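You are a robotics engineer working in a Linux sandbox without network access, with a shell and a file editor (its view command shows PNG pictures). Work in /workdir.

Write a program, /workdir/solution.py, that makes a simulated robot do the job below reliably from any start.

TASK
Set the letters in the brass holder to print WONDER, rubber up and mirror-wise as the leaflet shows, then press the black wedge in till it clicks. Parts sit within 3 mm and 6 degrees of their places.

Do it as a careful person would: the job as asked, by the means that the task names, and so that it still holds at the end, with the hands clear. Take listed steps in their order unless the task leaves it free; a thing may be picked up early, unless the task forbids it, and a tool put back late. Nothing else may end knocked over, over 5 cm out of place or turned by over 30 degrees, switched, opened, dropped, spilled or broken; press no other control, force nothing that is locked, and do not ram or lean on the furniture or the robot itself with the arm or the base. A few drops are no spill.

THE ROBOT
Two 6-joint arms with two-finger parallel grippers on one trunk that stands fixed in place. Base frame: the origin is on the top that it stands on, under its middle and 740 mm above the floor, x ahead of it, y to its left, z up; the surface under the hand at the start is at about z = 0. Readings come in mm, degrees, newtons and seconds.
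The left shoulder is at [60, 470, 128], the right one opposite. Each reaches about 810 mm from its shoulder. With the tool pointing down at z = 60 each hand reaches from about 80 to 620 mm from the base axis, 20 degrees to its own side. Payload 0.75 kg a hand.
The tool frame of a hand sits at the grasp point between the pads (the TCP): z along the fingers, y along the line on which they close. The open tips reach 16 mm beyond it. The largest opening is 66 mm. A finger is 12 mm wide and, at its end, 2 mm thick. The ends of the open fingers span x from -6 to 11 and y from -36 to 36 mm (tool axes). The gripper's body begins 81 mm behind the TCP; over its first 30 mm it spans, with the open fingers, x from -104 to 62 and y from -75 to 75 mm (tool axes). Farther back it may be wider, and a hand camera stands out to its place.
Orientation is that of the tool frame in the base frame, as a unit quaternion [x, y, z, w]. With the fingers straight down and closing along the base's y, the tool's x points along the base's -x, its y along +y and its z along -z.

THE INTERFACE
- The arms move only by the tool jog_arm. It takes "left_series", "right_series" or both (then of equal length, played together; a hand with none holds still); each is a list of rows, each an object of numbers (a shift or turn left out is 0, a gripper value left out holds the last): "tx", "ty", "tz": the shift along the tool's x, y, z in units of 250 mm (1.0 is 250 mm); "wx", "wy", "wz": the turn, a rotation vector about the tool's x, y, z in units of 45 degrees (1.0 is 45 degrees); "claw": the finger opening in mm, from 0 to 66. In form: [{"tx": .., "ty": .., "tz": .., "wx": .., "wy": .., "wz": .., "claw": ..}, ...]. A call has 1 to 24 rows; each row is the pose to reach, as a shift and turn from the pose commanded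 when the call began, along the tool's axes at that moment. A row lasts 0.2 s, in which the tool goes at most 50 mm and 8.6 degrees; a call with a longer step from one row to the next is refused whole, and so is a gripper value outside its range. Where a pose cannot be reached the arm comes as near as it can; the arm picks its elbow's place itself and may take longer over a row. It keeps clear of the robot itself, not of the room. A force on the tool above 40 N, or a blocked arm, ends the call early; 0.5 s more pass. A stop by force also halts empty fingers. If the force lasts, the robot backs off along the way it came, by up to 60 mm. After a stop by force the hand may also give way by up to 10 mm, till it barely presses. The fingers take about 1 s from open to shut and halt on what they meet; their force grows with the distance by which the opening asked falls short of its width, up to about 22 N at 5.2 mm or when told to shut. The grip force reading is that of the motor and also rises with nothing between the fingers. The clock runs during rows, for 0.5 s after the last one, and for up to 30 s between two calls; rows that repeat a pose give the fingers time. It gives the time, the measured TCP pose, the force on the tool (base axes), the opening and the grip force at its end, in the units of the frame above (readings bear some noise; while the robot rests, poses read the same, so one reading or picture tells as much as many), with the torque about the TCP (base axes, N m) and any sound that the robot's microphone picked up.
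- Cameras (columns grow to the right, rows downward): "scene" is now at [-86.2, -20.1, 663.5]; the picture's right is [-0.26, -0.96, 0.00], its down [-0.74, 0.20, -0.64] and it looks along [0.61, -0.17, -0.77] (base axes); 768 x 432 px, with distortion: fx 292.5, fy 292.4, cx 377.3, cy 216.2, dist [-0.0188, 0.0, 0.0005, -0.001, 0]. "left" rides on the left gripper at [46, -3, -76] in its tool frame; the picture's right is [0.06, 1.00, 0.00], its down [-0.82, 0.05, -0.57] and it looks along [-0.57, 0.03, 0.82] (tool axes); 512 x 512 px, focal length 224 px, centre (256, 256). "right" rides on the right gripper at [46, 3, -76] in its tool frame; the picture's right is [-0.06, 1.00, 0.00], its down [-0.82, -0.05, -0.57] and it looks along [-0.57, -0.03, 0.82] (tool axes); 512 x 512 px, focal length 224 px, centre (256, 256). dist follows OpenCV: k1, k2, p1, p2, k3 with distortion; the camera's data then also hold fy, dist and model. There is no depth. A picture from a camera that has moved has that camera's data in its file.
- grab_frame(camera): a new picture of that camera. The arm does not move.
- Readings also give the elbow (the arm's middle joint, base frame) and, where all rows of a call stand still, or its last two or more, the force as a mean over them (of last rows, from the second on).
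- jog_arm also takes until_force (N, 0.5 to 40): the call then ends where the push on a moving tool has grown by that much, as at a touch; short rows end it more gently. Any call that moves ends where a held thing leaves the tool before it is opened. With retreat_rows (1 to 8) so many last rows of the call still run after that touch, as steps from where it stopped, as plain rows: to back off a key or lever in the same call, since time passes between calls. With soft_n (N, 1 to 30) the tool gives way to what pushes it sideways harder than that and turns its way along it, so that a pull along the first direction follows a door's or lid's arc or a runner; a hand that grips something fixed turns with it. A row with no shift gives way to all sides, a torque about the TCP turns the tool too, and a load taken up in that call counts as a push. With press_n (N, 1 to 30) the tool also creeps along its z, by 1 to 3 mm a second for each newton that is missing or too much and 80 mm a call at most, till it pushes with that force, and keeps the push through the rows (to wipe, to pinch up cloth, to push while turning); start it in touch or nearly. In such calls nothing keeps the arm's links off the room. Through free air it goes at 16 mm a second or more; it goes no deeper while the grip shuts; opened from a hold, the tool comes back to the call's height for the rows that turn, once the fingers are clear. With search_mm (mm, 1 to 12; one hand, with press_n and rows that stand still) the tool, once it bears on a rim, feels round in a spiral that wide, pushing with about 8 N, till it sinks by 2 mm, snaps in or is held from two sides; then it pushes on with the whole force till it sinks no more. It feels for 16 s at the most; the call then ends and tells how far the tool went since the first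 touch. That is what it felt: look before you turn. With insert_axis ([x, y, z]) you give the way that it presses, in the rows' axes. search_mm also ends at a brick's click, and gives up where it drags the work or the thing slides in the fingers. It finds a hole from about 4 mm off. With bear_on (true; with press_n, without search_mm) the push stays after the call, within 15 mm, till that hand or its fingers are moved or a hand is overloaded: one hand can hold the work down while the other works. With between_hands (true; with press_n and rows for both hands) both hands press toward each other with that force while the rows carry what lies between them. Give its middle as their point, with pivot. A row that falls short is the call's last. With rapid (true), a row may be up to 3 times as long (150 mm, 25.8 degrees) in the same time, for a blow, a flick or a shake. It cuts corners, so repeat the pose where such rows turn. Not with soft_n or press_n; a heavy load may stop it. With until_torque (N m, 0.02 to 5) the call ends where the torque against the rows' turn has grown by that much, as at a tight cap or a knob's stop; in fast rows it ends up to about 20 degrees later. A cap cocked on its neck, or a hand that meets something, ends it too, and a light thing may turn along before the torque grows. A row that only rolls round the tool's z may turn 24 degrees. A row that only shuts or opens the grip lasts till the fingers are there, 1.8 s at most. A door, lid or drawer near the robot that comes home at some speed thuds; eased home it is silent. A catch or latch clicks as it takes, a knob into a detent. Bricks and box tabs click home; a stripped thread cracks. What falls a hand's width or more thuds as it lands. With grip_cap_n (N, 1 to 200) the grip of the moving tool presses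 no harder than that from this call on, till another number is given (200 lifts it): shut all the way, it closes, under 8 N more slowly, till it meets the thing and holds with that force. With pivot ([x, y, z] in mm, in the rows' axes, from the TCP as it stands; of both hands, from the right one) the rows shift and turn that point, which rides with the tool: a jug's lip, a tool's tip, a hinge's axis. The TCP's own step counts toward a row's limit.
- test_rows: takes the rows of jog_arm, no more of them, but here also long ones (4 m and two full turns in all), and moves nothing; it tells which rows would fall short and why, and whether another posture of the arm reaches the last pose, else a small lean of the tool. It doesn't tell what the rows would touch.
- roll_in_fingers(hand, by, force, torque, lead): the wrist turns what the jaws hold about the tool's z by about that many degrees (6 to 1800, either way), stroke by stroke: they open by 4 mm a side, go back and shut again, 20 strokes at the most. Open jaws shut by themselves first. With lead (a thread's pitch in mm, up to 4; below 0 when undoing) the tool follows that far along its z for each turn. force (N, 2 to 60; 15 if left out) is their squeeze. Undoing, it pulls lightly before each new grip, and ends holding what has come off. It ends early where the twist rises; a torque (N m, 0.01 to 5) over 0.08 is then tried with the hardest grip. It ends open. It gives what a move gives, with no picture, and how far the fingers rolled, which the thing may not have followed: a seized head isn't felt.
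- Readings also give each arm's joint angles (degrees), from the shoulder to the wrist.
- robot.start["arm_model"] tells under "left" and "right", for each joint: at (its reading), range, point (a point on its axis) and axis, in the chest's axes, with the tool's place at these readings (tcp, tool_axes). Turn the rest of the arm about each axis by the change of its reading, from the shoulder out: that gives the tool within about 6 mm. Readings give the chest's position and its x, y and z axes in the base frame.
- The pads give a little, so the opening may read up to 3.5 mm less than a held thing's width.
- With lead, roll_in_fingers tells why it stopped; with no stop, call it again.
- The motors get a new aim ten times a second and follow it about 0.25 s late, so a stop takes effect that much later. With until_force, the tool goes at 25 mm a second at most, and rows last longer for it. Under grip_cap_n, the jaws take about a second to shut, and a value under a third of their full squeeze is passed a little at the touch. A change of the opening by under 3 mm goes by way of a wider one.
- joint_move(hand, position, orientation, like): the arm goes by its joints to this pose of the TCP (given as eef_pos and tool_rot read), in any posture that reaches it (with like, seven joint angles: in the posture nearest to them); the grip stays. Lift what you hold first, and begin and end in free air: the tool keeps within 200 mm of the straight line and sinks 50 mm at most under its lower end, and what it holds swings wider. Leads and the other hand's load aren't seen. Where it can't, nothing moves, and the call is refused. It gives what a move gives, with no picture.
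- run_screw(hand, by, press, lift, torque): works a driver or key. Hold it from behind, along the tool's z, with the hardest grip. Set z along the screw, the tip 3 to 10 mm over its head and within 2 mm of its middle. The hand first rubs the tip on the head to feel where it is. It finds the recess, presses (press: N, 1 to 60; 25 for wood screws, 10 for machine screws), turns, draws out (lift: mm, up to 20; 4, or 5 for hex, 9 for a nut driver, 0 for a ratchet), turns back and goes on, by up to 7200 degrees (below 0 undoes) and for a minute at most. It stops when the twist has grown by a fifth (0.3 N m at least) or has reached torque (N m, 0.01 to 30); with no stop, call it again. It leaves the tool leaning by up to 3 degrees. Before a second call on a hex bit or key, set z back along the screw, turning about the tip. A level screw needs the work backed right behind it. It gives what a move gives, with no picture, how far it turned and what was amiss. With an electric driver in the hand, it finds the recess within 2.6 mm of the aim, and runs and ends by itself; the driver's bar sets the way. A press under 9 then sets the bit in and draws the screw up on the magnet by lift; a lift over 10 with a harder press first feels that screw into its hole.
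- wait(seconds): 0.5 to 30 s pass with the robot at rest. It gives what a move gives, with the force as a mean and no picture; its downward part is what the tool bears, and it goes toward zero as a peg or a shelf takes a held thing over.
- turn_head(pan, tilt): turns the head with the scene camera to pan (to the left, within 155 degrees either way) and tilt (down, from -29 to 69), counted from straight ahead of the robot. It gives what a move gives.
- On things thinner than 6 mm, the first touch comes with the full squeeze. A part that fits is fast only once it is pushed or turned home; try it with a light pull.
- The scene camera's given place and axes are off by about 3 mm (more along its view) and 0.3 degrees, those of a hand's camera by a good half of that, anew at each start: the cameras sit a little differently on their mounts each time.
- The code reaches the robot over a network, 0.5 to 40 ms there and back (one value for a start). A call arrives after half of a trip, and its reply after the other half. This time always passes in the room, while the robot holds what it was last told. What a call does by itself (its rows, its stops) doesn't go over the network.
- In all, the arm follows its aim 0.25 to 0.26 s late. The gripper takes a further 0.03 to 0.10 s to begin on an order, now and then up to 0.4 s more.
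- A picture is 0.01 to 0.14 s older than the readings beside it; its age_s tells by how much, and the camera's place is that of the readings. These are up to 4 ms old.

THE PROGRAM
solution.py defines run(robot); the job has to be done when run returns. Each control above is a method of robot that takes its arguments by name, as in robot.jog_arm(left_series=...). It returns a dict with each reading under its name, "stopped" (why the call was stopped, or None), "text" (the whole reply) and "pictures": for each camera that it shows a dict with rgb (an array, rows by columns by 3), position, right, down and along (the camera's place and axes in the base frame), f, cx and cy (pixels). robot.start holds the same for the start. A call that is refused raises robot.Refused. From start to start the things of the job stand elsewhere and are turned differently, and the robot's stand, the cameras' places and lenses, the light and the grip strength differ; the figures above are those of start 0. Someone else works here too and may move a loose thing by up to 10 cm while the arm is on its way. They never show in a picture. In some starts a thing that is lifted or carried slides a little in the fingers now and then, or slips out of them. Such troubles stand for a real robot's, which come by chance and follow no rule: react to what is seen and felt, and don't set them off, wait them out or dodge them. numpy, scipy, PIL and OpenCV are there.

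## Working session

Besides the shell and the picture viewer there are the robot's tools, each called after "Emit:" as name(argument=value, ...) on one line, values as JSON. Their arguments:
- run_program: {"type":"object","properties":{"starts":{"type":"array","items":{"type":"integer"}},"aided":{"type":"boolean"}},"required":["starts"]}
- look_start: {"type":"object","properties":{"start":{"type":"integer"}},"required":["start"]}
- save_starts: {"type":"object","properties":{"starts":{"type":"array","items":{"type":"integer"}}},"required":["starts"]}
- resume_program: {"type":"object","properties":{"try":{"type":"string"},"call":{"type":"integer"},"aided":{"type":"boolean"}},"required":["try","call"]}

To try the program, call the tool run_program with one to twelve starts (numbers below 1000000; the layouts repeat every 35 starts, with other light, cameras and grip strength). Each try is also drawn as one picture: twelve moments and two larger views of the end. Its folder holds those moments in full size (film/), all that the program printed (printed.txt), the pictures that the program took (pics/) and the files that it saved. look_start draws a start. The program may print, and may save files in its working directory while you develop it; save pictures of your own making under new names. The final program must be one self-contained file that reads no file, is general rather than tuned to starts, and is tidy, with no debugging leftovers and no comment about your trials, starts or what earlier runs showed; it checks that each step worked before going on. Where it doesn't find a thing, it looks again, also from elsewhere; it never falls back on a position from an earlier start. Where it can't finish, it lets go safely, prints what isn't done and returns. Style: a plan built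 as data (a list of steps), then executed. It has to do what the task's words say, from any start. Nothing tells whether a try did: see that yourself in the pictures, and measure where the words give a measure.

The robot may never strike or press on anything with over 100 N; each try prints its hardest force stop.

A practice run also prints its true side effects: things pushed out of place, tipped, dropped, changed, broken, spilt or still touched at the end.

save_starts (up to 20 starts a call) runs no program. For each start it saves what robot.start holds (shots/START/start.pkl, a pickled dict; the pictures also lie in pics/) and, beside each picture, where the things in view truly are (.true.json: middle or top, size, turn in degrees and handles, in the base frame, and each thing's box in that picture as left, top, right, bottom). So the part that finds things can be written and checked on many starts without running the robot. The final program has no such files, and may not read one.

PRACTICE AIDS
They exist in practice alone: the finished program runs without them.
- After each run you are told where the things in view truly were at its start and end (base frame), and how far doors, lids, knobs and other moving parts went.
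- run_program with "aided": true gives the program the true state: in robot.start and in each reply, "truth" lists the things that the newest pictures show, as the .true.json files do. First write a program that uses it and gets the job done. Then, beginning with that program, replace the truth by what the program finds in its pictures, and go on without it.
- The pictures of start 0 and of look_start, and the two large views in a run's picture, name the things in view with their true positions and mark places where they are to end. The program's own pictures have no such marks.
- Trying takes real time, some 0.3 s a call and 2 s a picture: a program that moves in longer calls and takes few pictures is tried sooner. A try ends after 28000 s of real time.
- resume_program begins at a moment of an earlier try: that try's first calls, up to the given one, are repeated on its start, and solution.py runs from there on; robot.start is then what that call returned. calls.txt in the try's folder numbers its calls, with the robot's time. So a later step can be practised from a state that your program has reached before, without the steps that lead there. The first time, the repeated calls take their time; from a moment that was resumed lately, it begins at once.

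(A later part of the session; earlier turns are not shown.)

```bash
cd /workdir; cat parts/p4*
```

```text
# --------------------------------------------------------------------------------------- the room

BODY = np.array([[[-30, -75, -112], [30, 75, -81]], [[-106, -23, -135], [-30, 23, -81]],
                 [[30, -10, -90], [62, 10, -66]], [[-32, -32, -220], [32, 32, -112]]], float)
BODY += np.array([[-8], [8]])                    # boxes round the hand, with a margin
FIXED = np.array([(10, 0, z, 28) for z in range(0, 480, 30)]        # balls round the head's post
                 + [(*shoulder[:2], z, 62) for shoulder in SHOULDER.values() for z in (40, 110)]
                 + [(*shoulder[:2] + 82 * spin((0, 0, angle))[:2, 0], 3, 18)
                    for shoulder in SHOULDER.values() for angle in range(0, 360, 15)])
RIM_BALLS = np.array([(x, y, RIM - 5, 5) for x in range(-72, 73, 6) for y in (-15, 15)]
                     + [(x, y, RIM - 5, 5) for x in (-72, 72) for y in (-8, 0, 8)], float)
RASTER = np.array([(x, y, 16) for x in (90, 200, 310, 420) for y in range(-520, 200, 130)
                   if x > 200 or y > -300]       # places to search: a grid, and round the arm's foot
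                  + [SHOULDER["right"] + spin((0, 0, angle)) @ (145, 0, -112)
                     for angle in (-35, 5, 45, 85)])
LEAFLET_LEAN, LONGEST_SPAN = np.radians(36), 594.0
FINGERTIP = np.array([3.0, 0.0, 17.0])
FINGER_EDGES = np.array([[-6.2, 0.0, 4.0], [10.7, 0.0, 4.0]])       # level with the letters' tops
TUMBLED = (turn(y=90), turn(x=90), turn(x=180))
GRASPS = sorted((abs(pitch) / 12 + abs(along) / 2 + abs(skew) * 0.6, pitch, along, skew)
                for pitch in (0, 12, -12, 24, -24, 34, -36, -48)
                for along in (0, 4, -4) for skew in (0, 15, -15, 30, -30))
TRAVEL_HEIGHT, LOOK_HEIGHT, LAST_LOOK = 100.0, 75.0, 26.0    # the last two: over a grasp
DETOUR = 5.0                                     # the cost of putting a piece down on the way
Setting = namedtuple("Setting", "cost facing entry end")     # entry and end: along the holder


def finger_boxes(opening):
    one = np.array([[[-4, 0, 6], [10, 5, 18]], [[-7, 0, -6], [13, 12, 6]],
                    [[-15, 0, -30], [16, 24, -6]], [[-20, 0, -81], [20, 40, -30]]], float)
    one[..., 1] += opening / 2
    return np.concatenate([one, np.sort(one * (1, -1, 1), axis=1)])


def to_wrist(hand, tool):
    return tool[:3, 3] - HAND_LENGTH * tool[:3, 2] - SHOULDER[hand]


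def within_reach(hand, tool):
    """A pose drawn in toward the shoulder as far as the arm needs it."""
    wrist = to_wrist(hand, tool)
    part = np.sqrt((LONGEST_SPAN - 4) ** 2 - wrist[2] ** 2) / np.hypot(*wrist[:2])
    return shift(*wrist[:2] * min(part - 1, 0)) @ tool


def raised(hand, tool, height):
    """A pose higher up: back along the tool, but plumb among the things where the arm has room."""
    cramped = apart(tool, pose(SHOULDER[hand])) < 160
    plumb = 0 if cramped else np.clip(60 - tool[2, 3], 0, height)
    return shift(z=plumb) @ tool @ shift(z=(height - plumb) / tool[2, 2])


def lifted(hand, tool, height):
    return within_reach(hand, raised(hand, tool, height))


def to_polar(hand, tool):
    """A pose as bearing and distance from the shoulder, height, heading and lean."""
    x, y, z = tool[:3, 3] - SHOULDER[hand]
    joints = joints_for(hand, tool)
    heading = np.degrees(np.arctan2(-tool[0, 1], tool[1, 1]))
    heading = joints[0] - joints[5] + wrap(heading - joints[0] + joints[5])
    lean = spin_of(inverse(turn(z=heading) @ DOWN) @ tool)
    return np.r_[np.degrees(np.arctan2(y, x)), np.hypot(x, y), z, heading, lean]


def sweep(hand, stops):
    """The poses of a sweep round the shoulder through polar stops."""
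    tools = []
    for a, b in zip(stops, stops[1:]):
        length = np.linalg.norm((np.radians(b[0] - a[0]) * max(a[1], b[1]), *(b - a)[1:3]))
        count = 1 + int(max(length / 30, np.linalg.norm((b - a)[3:]) / 7))
        for bearing, distance, z, heading, *lean in np.linspace(a, b, count + 1)[1:]:
            position = SHOULDER[hand] + spin((0, 0, bearing)) @ (distance, 0, z)
            tools.append(pose(position) @ turn(z=heading) @ DOWN @ turn(*lean))
    return tools


def sweeps(hand, start, goal):
    """Ways from one pose to another: the direct one, then ways over the open middle."""
    ends = to_polar(hand, start), to_polar(hand, goal)
    yield sweep(hand, ends)
    for z, turning in itertools.product((5, 100), (0, 1)):
        hubs = []
        for bearing, _, _, heading, *_ in ends:
            inward = np.clip(bearing, *sorted(-SIDE[hand] * np.array([20, 60])))
            hubs.append(np.r_[inward, 330, z, heading + turning * (inward - bearing), 0, 0, 0])
        yield sweep(hand, (ends[0], *hubs, ends[1]))


def pitch_of(tool):
    """How far a tool is turned from straight down about the line on which its fingers close."""
    return np.degrees(np.arctan2(tool[2, 0], -tool[2, 2]))


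def grasp_width(name, hold):
    return np.ptp(SHAPES[name].corners @ hold[:3, 1])


def holds(name, piece):
    """The ways to take a piece from above, as (effort, the tool's pose in the piece's frame)."""
    corners = carry(piece, SHAPES[name].corners)
    x, y, _ = carry(piece, SHAPES[name].middle)
    z = corners[:, 2].min() + np.clip(np.ptp(corners[:, 2]) - 6, 11, 22)
    for effort, pitch, along, skew in GRASPS:
        for axis, side in itertools.product(np.argsort(abs(piece[2, :3]))[:2], (90, -90)):
            heading = np.degrees(np.arctan2(piece[1, axis], piece[0, axis])) + side + skew
            tip = upright(x, y, heading, z) @ shift(x=along) @ turn(y=pitch) @ DOWN @ shift(z=6)
            yield effort, inverse(piece) @ tip @ pose(-FINGERTIP)


def gripped(name, hold, opening):
    """A hold after the fingers have centred the piece and, if they have shut so far, squared it."""
    middle, piece = SHAPES[name].middle, inverse(hold)
    square = turned(piece, righting(piece, axis=1), middle)
    if opening < grasp_width(name, inverse(square)) + 0.5:
        piece = square
    return inverse(shift(y=-carry(piece, middle)[1]) @ piece)


class Room:
    """What is known of the things on the table."""

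    def __init__(self, arms):
        self.arms = arms
        self.wall, self.leaflet = -590.0, upright(430, -200, 0)
        self.holder = None
        self.row = []            # the pieces that are set
        self.slack = 0.0         # how far they stand from the holder's plain end
        self.pieces = {}         # the poses of the loose ones that have been told apart
        self.dropped = set()     # the pieces that may have tumbled
        self.stopovers = []      # the pieces that have been put down on the way
        self.failed = []         # the hands and tool poses that did not get at a piece
        self.spots = []          # where something small has been seen
        self.shades = []         # a raster over the table, what the head sees worst coming first

    def on_table(self, points):
        """Whether points lie in the part of the table that belongs to this job."""
        x, y = points[..., 0], points[..., 1]
        behind_arm = (x < 150) & (y < -510)
        return ((carry(inverse(self.leaflet), points)[..., 0] < -4) & (np.hypot(x, y) > 72)
                & (x > -40) & (y > self.wall + 8) & (y < 235) & ~behind_arm)

    def in_holder(self, point, margin=0.0):
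        if self.holder is None:
            return False
        x, y, _ = abs(carry(inverse(self.holder), point))
        return bool(x < HOLDER_LENGTH / 2 + margin and y < HOLDER_WIDTH / 2 + margin)

    def in_row(self, point):
        return (bool(self.row) and self.in_holder(point)
                and carry(inverse(self.holder), point)[0] < row_end(len(self.row)) + self.slack)

    def seat(self, name):
        return self.holder @ shift(slot(name) + self.slack, 0, FLOOR)

    def middle(self, name):
        return carry(self.pieces[name], SHAPES[name].middle)

    def map_bounds(self, view):
        """Find the dark foot of the side wall and the bright foot of the leaflet."""
        ys = np.arange(-700.0, -540.0)
        floor = np.stack(np.broadcast_arrays(np.arange(200.0, 460, 5)[:, None], ys, 0), -1)
        profile = np.median(view.sample(view.grey, floor), 0)
        self.wall = ys[np.argmax(gaussian_filter1d(profile, 14) - gaussian_filter1d(profile, 3))]
        places = nudges(upright(0, -200, 0), range(360, 620, 3), [0], range(-12, 13))
        line = np.array([(x, y, 0, 1) for y in range(-150, 151, 10) for x in (-5, 5)])
        grey = view.sample(view.grey, np.einsum("nij,pj->npi", places[:, :3], line))
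        step = np.minimum(grey[:, 1::2] - grey[:, ::2], 50).mean(1)
        self.leaflet = places[np.argmax(step - 0.05 * places[:, 0, 3])]

    def map_holder(self, view, table):
        """Find the holder, but not which way round it lies; tells whether it was found."""
        fits = []
        for pixels in view.blobs(table & (view.yellowness > 0.42), 80):
            (x, y), (a, b), yaw = cv2.minAreaRect(np.float32(view.drop(pixels, 15)[:, :2]))
            if max(a, b) > 80:
                places = nudges(upright(x, y, yaw + 90 * (b > a)), range(-40, 41, 4),
                                range(-9, 10, 3), range(-8, 9, 2))
                guess = view.best_outline(HOLDER, places)
                fits.append(view.fit(HOLDER, guess, (0.1, 0.1, 4, 6, 6, 0.5), (3, 2, 2)))
        fit = max(fits, key=lambda fit: fit.count, default=None)
        if fit is None or fit.share < 0.4:
            return False
        if self.holder is None:
            self.holder = upright(*fit.pose[:2, 3], yaw_of(fit.pose))
        swing = wrap(yaw_of(fit.pose) - yaw_of(self.holder), 180)
        if apart(fit.pose, self.holder) > 12 or abs(swing) > 8:
            self.holder = upright(*fit.pose[:2, 3], yaw_of(self.holder) + swing)
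        return True

    def survey(self, view):
        """Take stock from the head's picture; tells whether the holder is in it."""
        self.map_bounds(view)
        table = self.on_table(view.ground()) & (view.blind == 0)
        found = self.map_holder(view, table)
        for pixels in itertools.chain(*view.things(table & ~self.holder_mask(view), 12)):
            points = view.drop(pixels, 16)
            if np.ptp(points, axis=0).max() < 70:
                self.spots = self.spots_beyond(points.mean(0), 12) + [points.mean(0)]
        around = np.array(list(itertools.product(range(-60, 61, 10), range(-60, 61, 10), [0])))
        light = view.sample(view.grey, RASTER[:, None] + around).mean(1)
        self.shades = list(filter(self.on_table, RASTER[np.argsort(light)]))
        return found

    def holder_mask(self, view):
        """The pixels that may show the holder and the row in it."""
        mask = np.zeros_like(view.blind)
        if self.holder is not None:
            margin = int(10 * view.focal[0] / np.linalg.norm((view.camera - self.holder)[:3, 3]))
            view.cover(mask, carry(self.holder, HOLDER.corners), margin)
            for name in self.row:
                view.cover(mask, carry(self.seat(name), SHAPES[name].corners), margin)
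        return mask > 0

    def legibility(self, view, holder, blind):
        """How well the letters of the row read if the holder lies so; fair if none is in view."""
        matches = []
        for letter in self.row[:LETTERS]:
            seat = holder @ inverse(self.holder) @ self.seat(letter)
            if not view.hidden(view.project(carry(seat, TOPS[letter].corners)), blind).any():
                matches.append(view.reads(letter, seat))
        return np.mean(matches or 0.6)

    def rest_height(self, point):
        return FLOOR if self.in_holder(point, -8) else 0.0

    def read(self, view, tilt):
        """The loose stamps that stand in a hand's picture, as (letter, fit), the nearest first."""
        found = []
        for z in (0.0, FLOOR):
            for top, a, b in view.rubber_tops(z):
                point = carry(top, (0, 0, RUBBER_TOP))
                if (self.on_table(point) and self.rest_height(point) == z and view.shows(point)
                        and not self.in_row(point)):
                    found.append(view.read_stamp(top, a, b, tilt))
        return sorted((stamp for stamp in found if stamp and stamp[0] not in self.row),
                      key=lambda stamp: apart(stamp[1].pose, view.camera))

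    def notice(self, view, tilt):
        """Note what a hand's picture shows, and strike out what has gone.

        Gives the patches of wood that are no standing stamp.
        """
        seen, known = {}, np.uint8(self.holder_mask(view))
        for letter, fit in self.read(view, tilt):
            seen[letter] = fit.pose
            view.cover(known, carry(fit.pose, SHAPES[letter].corners))
        warm, dark = view.things(self.on_table(view.ground()) & (known == 0) & (view.blind == 0), 90)
        warm = [view.drop(pixels, 14).mean(0) for pixels in warm]
        spots = list(warm)
        if wedge := self.spot_wedge(view, [view.drop(pixels, 16).mean(0) for pixels in dark], tilt):
            seen[WEDGE] = wedge.pose
            spots.append(carry(wedge.pose, SHAPES[WEDGE].middle))
        self.spots = [spot for spot in self.spots if not view.shows(spot, 20)]
        self.spots += [spot for spot in spots if view.shows(spot, 20)]
        for name in list(self.pieces):
            point = self.middle(name)
            if view.shows(point, 20) and all(np.linalg.norm(point - spot) > 24 for spot in spots):
                self.forget(name)
        for name, place in seen.items():
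            self.note(name, place)
        return warm

    def spot_wedge(self, view, spots, tilt):
        """The fit of the loose wedge at one of these dark spots, or where it was before."""
        rests, fits = [np.eye(4), *TUMBLED[:2] * (WEDGE in self.dropped)], []
        for spot in spots * (WEDGE not in self.row):
            if view.shows(spot, 16):
                fits.append(view.make_out(SHAPES[WEDGE], lying(WEDGE, spot, rests), tilt, 0.7)
                            or view.make_out(TOPS[WEDGE], lying(WEDGE, spot, rests[:1]), tilt, 0.8))
        if not any(fits) and WEDGE in self.pieces and view.shows(self.middle(WEDGE), 16):
            fits.append(view.make_out(TOPS[WEDGE], [self.pieces[WEDGE]], tilt, 0.55))
        core = 0.7 * SHAPES[WEDGE].corners + 0.3 * SHAPES[WEDGE].middle
        fits = [fit for fit in fits
                if fit and view.sample(view.warmth, carry(fit.pose, core)).mean() < 0.15]
        return max(fits, key=weight_of, default=None)

    def note(self, name, place):
        point = carry(place, SHAPES[name].middle)
        rotation = turn(*righting(place)) @ pose(rotation=place[:3, :3])
        self.pieces[name] = SHAPES[name].resting(rotation, *point[:2], self.rest_height(point))

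    def spots_beyond(self, point, distance):
        return [spot for spot in self.spots if np.hypot(*(spot - point)[:2]) > distance]

    def strangers(self):
        """The spots at which no known piece stands."""
        return [spot for spot in self.spots if not self.in_holder(spot, 6) and all(
            np.hypot(*(spot - self.middle(name))[:2]) > 26 for name in self.pieces)]

    def lose(self, name):
        """Count a piece among the unknown things again; it may have tumbled."""
        if name in self.pieces:
            point = self.middle(name)
            self.forget(name)
            self.spots.append(point)
        self.dropped.add(name)

    def forget(self, name):
        self.spots = self.spots_beyond(self.middle(name), 20)
        del self.pieces[name]

    def balls(self, without=None, holder=True):
        """Balls (x, y, z, radius) round all that stands about."""
        balls = [FIXED] + [[(*spot, 16)] for spot in self.strangers()]
        balls += [[(*self.middle(name), 16)] for name in self.pieces if name != without]
        if holder and self.holder is not None:
            balls.append(np.c_[carry(self.holder, RIM_BALLS[:, :3]), RIM_BALLS[:, 3]])
            balls += [[(*carry(self.seat(name), (0, 0, 21)), 10)] for name in self.row]
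        return np.vstack(balls)

    def clearance(self, hand, tool, opening, balls):
        """How many mm a pose is from touching something or from the arm's limits."""
        joints = joints_for(hand, tool)
        limits = (LONGEST_SPAN - np.linalg.norm(to_wrist(hand, tool)), joints[4] - 14,
                  3 * np.min((joints - JOINT_RANGE[0], JOINT_RANGE[1] - joints)) - 24)
        crook = SHOULDER[hand][1] + 300 * np.prod(np.sin(np.radians(joints[:2])))
        boxes = np.concatenate([BODY, finger_boxes(opening)])
        local = carry(inverse(tool), balls[:, :3])[:, None]
        outside = np.maximum(np.maximum(boxes[:, 0] - local, local - boxes[:, 1]), 0)
        loose = (np.linalg.norm(outside, axis=-1) - balls[:, 3:]).min()
        corners = carry(tool, boxes[:, np.indices((2, 2, 2)).reshape(3, 8).T, range(3)])
        _, y, z = corners.reshape(-1, 3).T
        behind = carry(inverse(self.leaflet), corners)[..., 0].ravel()
        leaflet = z * np.sin(LEAFLET_LEAN) - behind * np.cos(LEAFLET_LEAN)
        other_job = np.minimum(np.maximum(235 - y, z - 60), np.maximum(275 - y, z - 145))
        return min(*limits, crook - self.wall - 42, loose, z.min(), y.min() - self.wall - 4,
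                   leaflet.min(), other_job.min())

    def strain(self, hand, tools, opening, balls, leeway=4):
        """What it costs to bring the tool to these poses; infinite where it does not fit."""
        least = np.inf
        for tool in tools:
            least = min(least, self.clearance(hand, tool, opening, balls))
            if least < -leeway:
                return np.inf
        if not all(self.arms[hand].can_take(tool, min(5, 10 - leeway)) for tool in tools):
            return np.inf
        return max(0, 12 - least) / 8 + max(0, -least) * 2 + 0.5 * (hand == "left")

    def ways(self, hand, goal, opening):
        """The ways to a goal that touch nothing, as (how much roomier they could be, poses)."""
        start, above = (lifted(hand, tool, max(0, TRAVEL_HEIGHT - tool[2, 3]))
                        for tool in (self.arms[hand].tool(), goal))
        balls = self.balls()
        enough = min(12, *(self.clearance(hand, tool, opening, balls) for tool in (start, above)))
        for tools in sweeps(hand, start, above):
            least = min(self.clearance(hand, tool, opening, balls) for tool in tools)
            if least > min(enough, 0) - 12:
                yield enough - least, [start, *tools, goal]

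    def route(self, hand, goal, opening):
        """The poses of the first way to a goal that is roomy, or else of the roomiest."""
        ways = []
        for lack, tools in self.ways(hand, goal, opening):
            ways.append((lack + 100 * (not all(map(self.arms[hand].can_take, tools[1:-1]))), tools))
            if ways[-1][0] < 2:
                break
        if not ways:
            raise Trouble(f"the {hand} arm has no clear way")
        return min(ways, key=lambda way: way[0])[1]

    def viewpoint(self, arm, point, distance, headings=range(0, 360, 30)):
        """A hand and a pose from which its camera has a point in the clear part of its picture."""
        balls, options, least, best = self.balls(), [], np.inf, None
        for hand, heading, pitch, aside in itertools.product(SIDE, headings, (0, 18, -18, -34),
                                                             (0, 60, -60)):
            tool = (pose(point) @ turn(z=heading) @ turn(y=pitch) @ DOWN
                    @ shift(0.09 * distance - 46, aside, 76 - distance))
            rolling = abs(joints_for(hand, tool)[5] - arm.joints()[5]) / 150
            effort = abs(pitch) / 12 + abs(aside) / 40 + (rolling if hand == arm.hand else 3)
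            options.append((effort, hand, tool))
        for effort, hand, tool in sorted(options, key=lambda option: option[0]):
            cost = effort + (self.strain(hand, [tool], 60, balls) if effort < least else 0)
            if cost < least and any(self.ways(hand, tool, 60)):
                least, best = cost, (hand, tool)
        return best

    def table_strain(self, hand, name, piece, hold, leeway=4):
        tools = [piece @ hold, *(lifted(hand, piece @ hold, z) for z in (LAST_LOOK, LOOK_HEIGHT))]
        return self.strain(hand, tools, grasp_width(name, hold) + 13, self.balls(name), leeway)

    def setting(self, hand, name, hold, leeway=0):
        """The best way to set a piece that is held so, if there is one.

        Where the plain end is hard to get at, the row stays short of it until later pieces push it.
        """
        if (abs(hold[1, 1]) < 0.99 or hold[2, 2] > -0.75
                or carry(hold, FINGERTIP)[2] < RIM - FLOOR + 1.5):
            return None
        balls, best = self.balls(without=name, holder=False), Setting(np.inf, None, 0, 0)
        most = min(most_slack(name), self.slack if self.row else np.inf)
        for slack, half in itertools.product(np.unique(np.minimum(range(0, 100, 15), most)),
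                                             range(1 + (name in TWO_WAY))):
            end = slot(name) + slack
            entry = slot(name) + GAP + (self.slack if self.row else slack)
            cost, facing = slack / 25, turn(z=180 * half)
            if name == WEDGE:                    # its fingers should pass beside the last letter
                entry = end = slot(name) + self.slack / 2
                cost += 2 * max(0, -5.5 - carry(facing @ hold, FINGER_EDGES)[:, 0].min())
            if cost < best.cost:
                tools = [self.holder @ shift(x, 0, FLOOR + z) @ facing @ hold
                         for x, z in ((end, 0), (entry, 0), (entry, 36))]
                tools.append(lifted(hand, tools[0], 55))
                stretch = max(np.linalg.norm(to_wrist(hand, tool)) for tool in tools[:2]) - 545
                cost += max(0, stretch) / 10 + self.strain(hand, tools, DEPTH + 10, balls, leeway)
                if cost < best.cost:
                    best = Setting(cost, facing, entry, end)
        return best if best.cost < np.inf else None

    def free_places(self, name):
        """Roomy places on the table, the handiest first."""
        balls = self.balls(without=name)
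        places = np.array([(x, y, 16) for x in range(110, 450, 30) for y in range(-390, 160, 30)
                           if np.hypot(x - 60, abs(y) - 470) > 225])
        room = (np.linalg.norm(places[:, None] - balls[:, :3], axis=-1) - balls[:, 3]).min(1)
        room = np.minimum(room, -carry(inverse(self.leaflet), places)[:, 0] - 30)
        cost = np.linalg.norm(places - (280, -100, 16), axis=1) - 4 * np.minimum(room, 65)
        return places[np.argsort(cost)][room[np.argsort(cost)] > 28]

    def best_setters(self, name):
        """The few hands and holds that take and set a piece most easily, as (cost, hand, hold)."""
        ways, least = [], np.inf
        for effort, hold in itertools.takewhile(lambda way: 2 * way[0] < least + 2.5,
                                                holds(name, np.eye(4))):
            for hand in SIDE:
                if setting := self.setting(hand, name, hold):
                    ways.append((2 * effort + setting.cost, hand, hold))
                    least = min(least, ways[-1][0])
        return sorted((way for way in ways if way[0] < least + 2.5), key=lambda way: way[0])

    def stopover(self, hand, name, hold, piece):
        """A pose on the table from which a piece that is held so is nearer to being set."""
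        rests = [piece @ turn(*hold[:3, 1] * angle) for angle in (0, 90, -90)]
        rests = [pose(rotation=spin(righting(rest)) @ rest[:3, :3]) for rest in rests]
        rest = min(rests, key=lambda rest: lean_of(rest) + 1000 * (abs(pitch_of(rest @ hold)) > 62))
        pitch = pitch_of(rest @ hold)            # what the wrist can't turn, the piece tips back
        rest = rest @ turn(*hold[:3, 1] * (np.clip(pitch, -40, 36) - pitch))
        z = max(0, 7 - carry(SHAPES[name].resting(rest, 0, 0) @ hold, FINGERTIP)[2])
        setters, least, best = self.best_setters(name) if lean_of(rest) < 45 else [], np.inf, None
        for x, y, _ in self.free_places(name):
            for yaw in range(0, 360, 30):
                goal = SHAPES[name].resting(turn(z=yaw) @ rest, x, y, z)
                if (cost := self.table_strain(hand, name, goal, hold)) < least:
                    flat = turned(goal, righting(goal), (0, 0, 0))
                    onward = (way[0] - setters[0][0] + self.table_strain(way[1], name, flat, way[2])
                              for way in setters)
                    cost += min(*onward, 4 * DETOUR) if setters else 0
                    if cost < least:
                        least, best = cost, goal
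            if least < 1.6:
                break
        return best

    def best_pick(self, name, piece):
        """The cheapest hand and hold to pick a piece up with, and whether they can set it."""
        least, best, setters = np.inf, None, self.best_setters(name)
        detour = DETOUR * (1 + self.stopovers.count(name)) + (setters[0][0] if setters else 0)
        for effort, hold in itertools.takewhile(lambda way: way[0] < least, holds(name, piece)):
            for hand in SIDE:
                cost = effort + 2 * DETOUR * sum(
                    hand == other and apart(piece @ hold, tool) < 20
                    and angle_between(piece @ hold, tool) < 19 for other, tool in self.failed)
                if cost < least and (cost := cost + self.table_strain(hand, name, piece, hold)) < least:
                    onward = detour * (1 if lean_of(piece) < 45 else 2 - self.rights(piece, hold))
                    setting = lean_of(piece) < 45 and self.setting(hand, name, hold)
                    direct = bool(setting) and effort + setting.cost < onward
                    cost += effort + setting.cost if direct else onward
                    above = lifted(hand, piece @ hold, LOOK_HEIGHT)
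                    if cost < least and any(self.ways(hand, above, grasp_width(name, hold) + 13)):
                        least, best = cost, (hand, hold, direct)
        return best

    @staticmethod
    def rights(piece, hold):
        """Whether a quarter turn of the wrist brings a tumbled piece nearer to standing."""
        rests = (piece @ turn(*hold[:3, 1] * angle) for angle in (90, -90))
        return any(lean_of(rest) < lean_of(piece) - 45 and abs(pitch_of(rest @ hold)) < 57
                   for rest in rests)
```

```bash
cd /workdir; sed -n 1,270p parts/p5.py
```

```text
# ---------------------------------------------------------------------------------------- the job

HOVER = 58.0                                     # a carried piece's foot over the holder's base
ENTRY_SIDE, ENTRY_ROLL = 3.5, 5.0                # a piece enters with one edge of its foot first
SLIDES = sorted(itertools.product((0, 4, -4, 8, -8), (0, 6), (0, 16, -16, 32, -32)),
                key=lambda slide: np.abs(slide) @ (4, 2, 1))     # in the fingers: x, z and pitch
ATTEMPTS = 10


class Job:
    def __init__(self, robot):
        self.robot, self.sounds = robot, []
        self.arms = {hand: Arm(robot, hand, self.sounds) for hand in SIDE}
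        self.room, self.arm = Room(self.arms), self.arms["left"]
        self.held, self.hold = None, None        # the piece in the hand, and the tool's pose on it
        self.direct = False                      # whether this hold is the one to set it with
        self.entry = 1                           # the side of the channel to enter from
        self.stale = False                       # whether things may have moved since the survey

    # ------------------------------------------------------------------------------------ moving

    def travel(self, goal, claw=None):
        arm = self.arm
        opening = max(arm.value("grip_width"), claw or 0)
        arm.follow(self.room.route(arm.hand, goal, opening), claw)
        self.check_grip()

    def rise(self, height):
        tool = self.arm.tool()
        self.arm.glide(lifted(self.arm.hand, tool, height), lifted(self.arm.hand, tool, height / 2))

    def park(self):
        home = upright(395, SHOULDER[self.arm.hand][1], 0, 230) @ DOWN
        if apart(home, self.arm.tool()) > 30:
            self.travel(home)

    def use(self, hand):
        """Give the table to one arm."""
        if hand != self.arm.hand:
            self.park()
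            self.arm = self.arms[hand]
            self.arm.adrift = True               # a stop of one arm resets the other's command too

    def open_fingers(self):
        self.arm.grip(grasp_width(self.held, self.hold) + 12)

    def release(self):
        """Ease off, let go and lift the hand away."""
        self.arm.glide(self.arm.tool())
        self.open_fingers()
        self.held = None
        self.rise(55)

    def check_grip(self):
        if self.held and self.arm.value("grip_width") < grasp_width(self.held, self.hold) - 7:
            raise Trouble(f"the {self.held} has left the fingers")

    # ----------------------------------------------------------------------------------- looking

    def survey(self):
        """Look over the table with the head, the arms out of the way."""
        self.park()
        for pan, tilt in ((-20, 62), (0, 66), (-40, 58)):
            self.robot.turn_head(pan=pan, tilt=tilt)
            picture = self.robot.grab_frame(camera="scene")["pictures"]["scene"]
            if self.room.survey(View(picture, camera_pose(picture))):
                self.stale = False
                return
        raise Trouble("the holder is not in sight")

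    def level(self, view, place, spread):
        """Learn the hand's tilt from a thing that lies flat; gives that thing's true pose."""
        spread = place[:3, :3] @ np.diag(np.square(spread)) @ place[:3, :3].T
        return self.arm.learn(view, righting(place), spread) @ place

    def study(self):
        """Take a picture with the hand and note the loose pieces in it."""
        view = self.arm.look()
        for _, fit in self.room.read(view, self.arm.tilt_doubt())[:1]:
            distance = np.linalg.norm(view.camera[:3, 3] - carry(fit.pose, (0, 0, RUBBER_TOP)))
            if distance < 200:
                self.level(view, fit.pose, ((distance / 140) ** 2, (distance / 140) ** 2, 100))
        return view, self.room.notice(view, self.arm.tilt_doubt())

    def visit(self, point, distance, **options):
        """Bring a hand's camera over a point; tells whether that can be done."""
        found = self.room.viewpoint(self.arm, point, distance, **options)
        if found:
            self.use(found[0])
            self.travel(found[1], 60)
        return bool(found)

    def find(self, name):
        """Look at one unknown thing after the other, and then all over, till a piece is found."""
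        room = self.room
        for thorough, distance in ((False, 160), (False, 130), (True, 160)):
            if name in room.pieces:
                return
            if self.stale:
                self.survey()
            visited, fallen, shades = [], [], room.shades * thorough
            while name not in room.pieces:
                spots = [spot for spot in room.strangers()
                         if all(np.linalg.norm(spot - done) > 20 for done in visited)]
                if not spots and (fallen or not shades):
                    break
                spots.sort(key=lambda spot: (spot[1] > 150, apart(pose(spot), self.arm.tool())))
                visited.append((spots or shades).pop(0))
                if self.visit(visited[-1] + (0, 0, 12), distance):
                    view, patches = self.study()
                    tilt = self.arm.tilt_doubt()
                    fits = [view.make_out(SHAPES[name], lying(name, spot, TUMBLED), tilt, 0.7)
                            for spot in patches * (name in room.dropped - {WEDGE})
                            if view.shows(spot, 15)]
                    fallen += filter(None, fits)
            if name not in room.pieces and fallen:
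                room.note(name, max(fallen, key=lambda fit: fit.share).pose)
            self.stale = name not in room.pieces
        if name not in room.pieces:
            raise Trouble(f"the {name} is nowhere to be seen")

    def sight_piece(self, view, name, guess):
        """The exact pose of a loose piece that lies about where it is thought to."""
        tilt, span = self.arm.tilt_doubt(), 6 if self.room.in_holder(guess[:3, 3]) else 13.5
        whole = view.make_out(SHAPES[name], [guess], tilt, 0.7, span)
        fit = whole or view.make_out(TOPS[name], [guess], tilt, 0.55, span)
        if not fit:
            self.room.lose(name)
            raise Trouble(f"the {name} is not where it was")
        doubt = 1 if whole and name != WEDGE else 4
        piece = self.level(view, fit.pose, doubt + 100 * np.round(abs(fit.pose[2, :3])))
        return turned(piece, righting(piece), SHAPES[name].middle + 9 * piece[2, :3])

    def sight_hold(self, view, on_brass=False):
        """See how the piece sits in the fingers; tells whether that could be made out."""
        name, free, fits = self.held, abs(self.hold[:3, 1]), []
        blind, piece = view.blind * (name == WEDGE), inverse(self.hold)
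        if on_brass and name == WEDGE:
            self.sight_wedge(view)
            return True
        if on_brass and view.fit(TOPS[name], view.tool @ piece, [0.01] * 6, (2,), blind).share > 0.68:
            return True
        for x, z, pitch in SLIDES:
            guess = view.tool @ shift(x, 0, z + 12) @ turn(y=pitch) @ shift(z=-12) @ piece
            fit = view.fit(SHAPES[name], guess, np.r_[1 + 7 * free, 4 - 3 * free], blind=blind,
                           on_brass=on_brass)
            legible = name != WEDGE and carry(inverse(fit.pose), view.camera[:3, 3])[2] > 55
            score = (fit.share + (view.reads(name, fit.pose) if legible else 0.75)
                     - angle_between(view.tool @ piece, fit.pose) / 150)
            fits.append((score, fit))
            if score > 1.62:
                break
        score, fit = max(fits, key=lambda pair: pair[0])
        if fit.share < 0.55 or score < 1.15:
            return False
        self.hold = inverse(fit.pose) @ view.tool
        return True

    def sight_wedge(self, view):
        """Before dark things the held wedge shows little more than how far it has slid down."""
        fits = []
        for play, z in itertools.product((0.01, 1.5), (0, 2.5, 5, 7.5)):
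            guess = view.tool @ inverse(self.hold) @ shift(z=-z)
            fit = view.fit(SHAPES[WEDGE], guess, (0.01, play, 0.01, play, 0.01, 1.5), (2, 2))
            fits.append((fit.share - play / 8 - z / 50, fit))
        score, fit = max(fits, key=lambda pair: pair[0])
        if score > 0.5:
            self.hold = inverse(fit.pose) @ view.tool

    def sight_holder(self, view, search=True):
        """Find the holder in a hand's picture, or without a search, only trim its pose."""
        room, blind, tilt = self.room, view.blind.copy(), self.arm.tilt_doubt()
        by_row = bool(self.held)                 # a piece is set by the row, wherever that stands
        guess, shape = room.holder, FilledHolder(len(room.row[:LETTERS]), room.slack, by_row)
        if self.held:
            view.cover(blind, carry(view.tool @ inverse(self.hold), SHAPES[self.held].corners))
        shows_roll = search and len(room.row) > 1
        roll = max(tilt, 1.5) if shows_roll else 0.3 * tilt
        if search:
            places = nudges(guess, range(-24, 25, 6), range(-24, 25, 3), range(-9, 10, 3))
            alongs, spread = sorted(range(-30, 31, 5), key=abs), (roll, tilt, 5, 5, 5, 5)
        else:
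            places = nudges(guess, [0], range(-6, 7), [0])
            alongs, spread = [0], (roll, tilt, 2, 1, 5, 3)
        found = view.best_outline(shape, places, blind, 4)
        found, fits = found @ shift(carry(inverse(found), guess[:3, 3])[0]), []
        for x in alongs:
            fit = view.fit(shape, found @ shift(x), spread, (8, 6, 4, 3, 2, 2), blind)
            legibility = room.legibility(view, fit.pose, blind) if by_row else 0.5
            merit = (fit.share + min(fit.across, 6) / 30 + legibility / 2
                     - np.square((fit.pose - found)[:3, 3] / (60, 60, 40)).sum())
            fits.append((merit, fit))
            if merit > 1.39:
                break
        _, fit = max(fits, key=lambda pair: pair[0])
        if not search and fit.count < 8 and (fit.share > 0.6 or not fit.count):
            return
        if fit.share < 0.6 or search and (fit.count < 20 or fit.across < 4):
            self.stale = search
            raise Trouble("the holder is not where it was")
        doubt = max(1, 70 / fit.count) ** 2
        holder = self.level(view, fit.pose, (1.5 * doubt if shows_roll else 100, doubt, 100))
        near = np.clip(carry(inverse(holder), view.camera[:3, 3])[0], -60, 60)
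        room.holder = turned(holder, righting(holder), (near, 0, RIM))

    def view_holder(self):
        """A picture of the whole holder from above."""
        headings = yaw_of(self.room.holder) + np.array([90, -90, 65, -65, 115, -115])
        if not self.visit(carry(self.room.holder, (0, 0, RIM)), 190, headings=headings):
            raise Trouble("no hand gets over the holder")
        view = self.arm.look()
        self.sight_holder(view)
        self.room.notice(view, self.arm.tilt_doubt())
        return view

    def shortfall(self, view, letter):
        """How far from its place a picture shows a letter of the row; None if it is not there."""
        seat = self.room.holder @ shift(slot(letter), 0, FLOOR)
        places = nudges(seat, np.arange(-4, self.room.slack + 14, 0.5), (-1.5, 0, 1.5), [0])
        matches = [view.reads(letter, place) for place in places]
        if max(matches) > 0.55:
            return carry(inverse(seat), places[np.argmax(matches), :3, 3])[0]
        return None

    # ---------------------------------------------------------------------------------- handling

    def pick(self, name):
        """Take a piece up; where it lies otherwise than planned for, only note how."""
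        room = self.room
        if any(room.in_holder(spot, 40) for spot in room.strangers()):
            self.view_holder()
        self.find(name)
        planned = room.pieces[name]
        way = room.best_pick(name, planned)
        if way is None:
            if self.visit(room.middle(name), 130):
                self.study()
            else:
                room.forget(name)
            raise Trouble(f"no hand gets at the {name}")
        hand, hold, self.direct = way
        self.use(hand)
        arm, width = self.arm, grasp_width(name, hold)
        room.failed.append((hand, planned @ hold))
        self.travel(lifted(hand, planned @ hold, LOOK_HEIGHT), width + 13)
        view, _ = self.study()
        if name not in room.pieces:
            self.stale = True
            raise Trouble(f"the {name} is no longer there")
        piece = room.pieces[name]
        if name in TWO_WAY and angle_between(piece, planned) > 90:
            piece = piece @ turn(z=180)
        if apart(piece, planned) > 30 or angle_between(piece, planned) > 20:
            return
        piece = self.sight_piece(view, name, piece)
        if room.table_strain(hand, name, piece, hold, leeway=8) == np.inf:
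            return
        arm.settle(raised(hand, piece @ hold, LAST_LOOK), 2.5, 2)
        piece = self.sight_piece(arm.look(), name, piece)
        if arm.settle(piece @ hold, 1.3, 4) > 4.5:
            raise Trouble(f"the fingers do not get round the {name}")
        self.held, self.hold = name, inverse(piece) @ arm.tool()
        room.forget(name)
        arm.grip(0)
        self.hold = gripped(name, self.hold, arm.value("grip_width"))
        self.check_grip()
        room.failed.clear()
        self.rise(60)
```

```bash
cd /workdir; sed -n 271,520p parts/p5.py
```

```text
        self.check_grip()
        self.direct &= self.sight_hold(arm.look())

    def put_down(self):
        """Stand the held piece on a free part of the table, from where it can be set."""
        arm, name = self.arm, self.held
        goal = self.room.stopover(arm.hand, name, self.hold, arm.tool() @ inverse(self.hold))
        if goal is None:
            raise Trouble(f"there is no room to put the {name} down")
        self.travel(lifted(arm.hand, goal @ self.hold, 45))
        sure = self.sight_hold(arm.look())
        top = 7 if sure else 17
        arm.settle(shift(z=top) @ goal @ self.hold, 2, 3)
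        for z in np.arange(top - 7, -15, -2.5):
            height = arm.tool()[2, 3]
            arm.push(shift(z=z) @ goal @ self.hold)
            if height - arm.tool()[2, 3] < 1.2 and self.bears():
                break
        self.check_grip()
        self.room.note(name, goal)
        self.room.stopovers.append(name)
        if not sure:
            self.room.lose(name)
        self.release()

    def lookout(self, tool):
        """The least shift along the holder that has the camera over an end of it or of the row."""
        arm, room, options = self.arm, self.room, []
        marks = [(x * HOLDER_LENGTH / 2, 0, RIM) for x in (-1, 1)]
        marks += [(row_end(count) + room.slack, 0, FLOOR + RUBBER_TOP)
                  for count in {0, len(room.row[:LETTERS])} if room.row]
        for x in range(-120, 121, 5):
            place = within_reach(arm.hand, shift(*x * room.holder[:3, 0]) @ tool)
            camera = inverse(room.holder) @ place @ arm.mount
            _, down, along = carry(inverse(camera), marks).T
            off_centre = abs(np.degrees(np.arctan2(down, along)) + 36)
            off_centre[:2] += 100 * (camera[0, 3] * np.array([-1, 1]) > HOLDER_LENGTH / 2 - 6)
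            options.append((max(off_centre.min(), 5) + abs(x) / 25, place))
        return next((place for _, place in sorted(options, key=lambda option: option[0])
                     if room.strain(arm.hand, [place], DEPTH, FIXED) < 2.5), tool)

    def insert(self, setting):
        """Bring the held piece over the channel, let it down and close it up to the row."""
        arm, room, name = self.arm, self.room, self.held

        def at(z, y=0.0, roll=0.0, x=setting.entry):
            foot = shift(x, self.entry * y, z) @ turn(x=self.entry * roll)
            return room.holder @ foot @ setting.facing @ self.hold

        def look(search):
            view = arm.look()
            if not self.sight_hold(view, on_brass=True):
                self.direct = False
                raise Trouble(f"the {name} does not sit right in the fingers")
            self.sight_holder(view, search)

        self.travel(self.lookout(at(HOVER)))
        look(True)
        if not room.setting(arm.hand, name, self.hold, leeway=8):
            return
        arm.settle(at(HOVER - 6), 2, 2)
        arm.settle(at(RIM + 7, ENTRY_SIDE, ENTRY_ROLL), 2, 2)
        if self.foot()[2] > RIM + 13:
            raise Trouble(f"something is in the way of the {name}")
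        look(False)
        arm.settle(at(RIM + 4, ENTRY_SIDE, ENTRY_ROLL), 1, 4)
        self.direct = name != WEDGE              # a wedge that jams is taken up afresh
        self.enter(at)
        if name == WEDGE:
            self.press_home()
        else:
            self.close_up(at, setting.end)
            self.check_grip()
        room.slack = (setting.end - slot(name)) * (name != WEDGE)
        room.row.append(name)
        self.release()

    def enter(self, at):
        """Dip one edge of the foot into the channel, slide to the far wall, straighten and sink."""
        arm, name = self.arm, self.held
        for deeper in (0, 2, 4):
            arm.push(at(RIM - 3 - deeper, ENTRY_SIDE, ENTRY_ROLL))
            if self.foot()[2] < RIM - 2 or self.bears():
                break
        height = self.foot()[2] - 0.7
        side = np.inf
        for beyond in (1.5, 4, 7, 10):
            arm.push(at(height, -beyond, ENTRY_ROLL))
            before, side = side, self.entry * self.foot()[1]
            if side < 1.6 or side < 3.2 and before - side < 1:
                break
        side, stride = side - 1, 3.5
        for _ in range(6):
            height = self.foot()[2]
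            arm.push(at(max(height - stride, FLOOR - 1), side))
            sunk, side = height - self.foot()[2], self.entry * self.foot()[1]
            if self.foot()[2] < FLOOR + 2 or sunk < 1.5 and self.bears():
                break
            stride = 4.5 if self.bears() else 7
        highest = FLOOR + (6 if name == WEDGE else 4.5)
        if self.foot()[2] > highest:
            self.sight_hold(arm.look(), on_brass=True)
        if self.foot()[2] > highest and not self.latched():
            self.entry = -self.entry
            raise Trouble(f"the {name} does not go down into the channel")

    def close_up(self, at, end):
        """Push the held letter along the channel, and the row before it."""
        _, side, height = self.foot() * (1, self.entry, 1)
        for beyond in (3.5, 7, 11):
            if self.foot()[0] > end + 2.5:
                self.arm.push(at(height + 1, side, x=self.foot()[0]),
                              at(height + 1, side, x=end - beyond))
        if self.foot()[2] > height + 2.5:
            self.arm.push(at(height, side, x=self.foot()[0] - 1))

    def press_home(self):
        """Press the held wedge down, harder and harder, till it clicks and stays in when let go."""
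        arm = self.arm
        for _ in range(3):
            tool = arm.tool()
            for depth in np.arange(2, 18, 1.5):
                if not self.latched() and not self.bears(22):
                    arm.push(shift(z=-depth) @ tool)
            self.open_fingers()
            if self.latched():
                return
            arm.settle(shift(*2 * self.room.holder[:2, 0], 1) @ tool, 1, 3)     # away from the row
            self.hold = self.hold @ inverse(tool) @ arm.tool()
            arm.grip(0)
        raise Trouble("the wedge does not click")

    def latched(self):
        """Whether the wedge has been heard to click in, and not to come loose since."""
        heard = " ".join(self.sounds)
        return heard.rfind("snap") > heard.rfind("pop")

    def bears(self, force=4.5):
        return self.arm.value("force")[2] > force

    def foot(self):
        """Where the held piece's foot is in the holder's frame."""
        return (inverse(self.room.holder) @ self.arm.tool() @ inverse(self.hold))[:3, 3]

    def recover(self):
        """Get the hand into free air, and make sure of what it holds."""
        if self.held == WEDGE and self.latched():
            self.open_fingers()
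            self.room.row = list(ROW)
        if self.held in self.room.row:
            self.release()
        if self.held and self.arm.value("grip_width") < grasp_width(self.held, self.hold) - 7:
            self.room.lose(self.held)
            self.held, self.stale = None, True
        if self.arm.tool()[2, 3] < 80:
            self.rise(90 - self.arm.tool()[2, 3])

    # ------------------------------------------------------------------------------------- steps

    def take_stock(self):
        """Clear the view, find the holder and see which of its ends takes the wedge."""
        for hand in SIDE:
            self.use(hand)
            self.park()
            if not self.arm.calibrate():
                raise Trouble(f"the {hand} camera does not show its fingers")
        self.survey()
        view = self.view_holder()
        patch = np.array(list(itertools.product(range(-4, 5), range(-4, 5), [FLOOR])))
        plain, marked = (view.sample(view.channels[..., YELLOW], carry(
            self.room.holder, patch + (x, 0, 0))).mean() for x in (-MARK, MARK))
        if min(plain, marked) > 0.6 * max(plain, marked):
            raise Trouble("the wedge's place does not show in the holder")
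        if plain < marked:
            self.room.holder = self.room.holder @ turn(z=180)

    def set_piece(self, name):
        """Bring the row as far as this piece, and see that it is right."""
        room = self.room
        for _ in range(16):
            if self.stale:
                self.survey()
            if name in room.row:
                return self.check_row()
            if not self.held:
                self.pick(ROW[len(room.row)])
            elif self.direct and (setting := room.setting(self.arm.hand, self.held, self.hold, 8)):
                self.insert(setting)
            else:
                self.put_down()
        raise Trouble(f"the {name} cannot be brought to the holder")

    def check_row(self):
        """See that the letters are there and leave room; if not, count them as loose again."""
        room, view = self.room, self.view_holder()
        if WEDGE in room.row and not self.latched():
            room.row.remove(WEDGE)
            room.lose(WEDGE)
            raise Trouble("the wedge has come loose")
        for count, letter in enumerate(room.row[:LETTERS]):
            if view.shows(carry(room.seat(letter), (0, 0, GLYPH_TOP)), 9):
                short = self.shortfall(view, letter)
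                if short is None or short > most_slack(room.row[-1]) + 4.5:
                    for name in room.row[count:]:
                        room.note(name, room.seat(name))
                    del room.row[count:]
                    raise Trouble(f"the {letter} is not in its place")
                if letter == room.row[-1]:
                    room.slack = max(0.0, short)

    def let_go(self):
        """Leave off safely: nothing in the hand, and the hand out of the way."""
        for action in (self.recover, self.put_down, self.park):
            try:
                if self.held or action != self.put_down:
                    action()
            except (Trouble, self.robot.Refused) as trouble:
                print(f"While letting go: {trouble}.")


Step = namedtuple("Step", "words action arguments", defaults=[()])
PLAN = [
    Step("find the holder and the wedge's place in it", Job.take_stock),
    *(Step(f"set the {name}", Job.set_piece, (name,)) for name in ROW[:LETTERS]),
    Step("press the wedge in till it clicks", Job.set_piece, (WEDGE,)),
    Step("take the hands away", Job.park),
]


def carry_out(job, step):
    """Try a step until it has worked; tells whether it has."""
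    for attempt in range(ATTEMPTS):
        try:
            if attempt:
                job.recover()
            step.action(job, *step.arguments)
            return True
        except (Trouble, job.robot.Refused) as trouble:
            print(f"Trying to {step.words}: {trouble}.")
    return False


def run(robot):
    job = Job(robot)
    for number, step in enumerate(PLAN):
        if not carry_out(job, step):
            job.let_go()
            print("Not done: " + "; ".join(left.words for left in PLAN[number:]) + ".")
            return
    print("WONDER is set and the wedge has clicked.")
```

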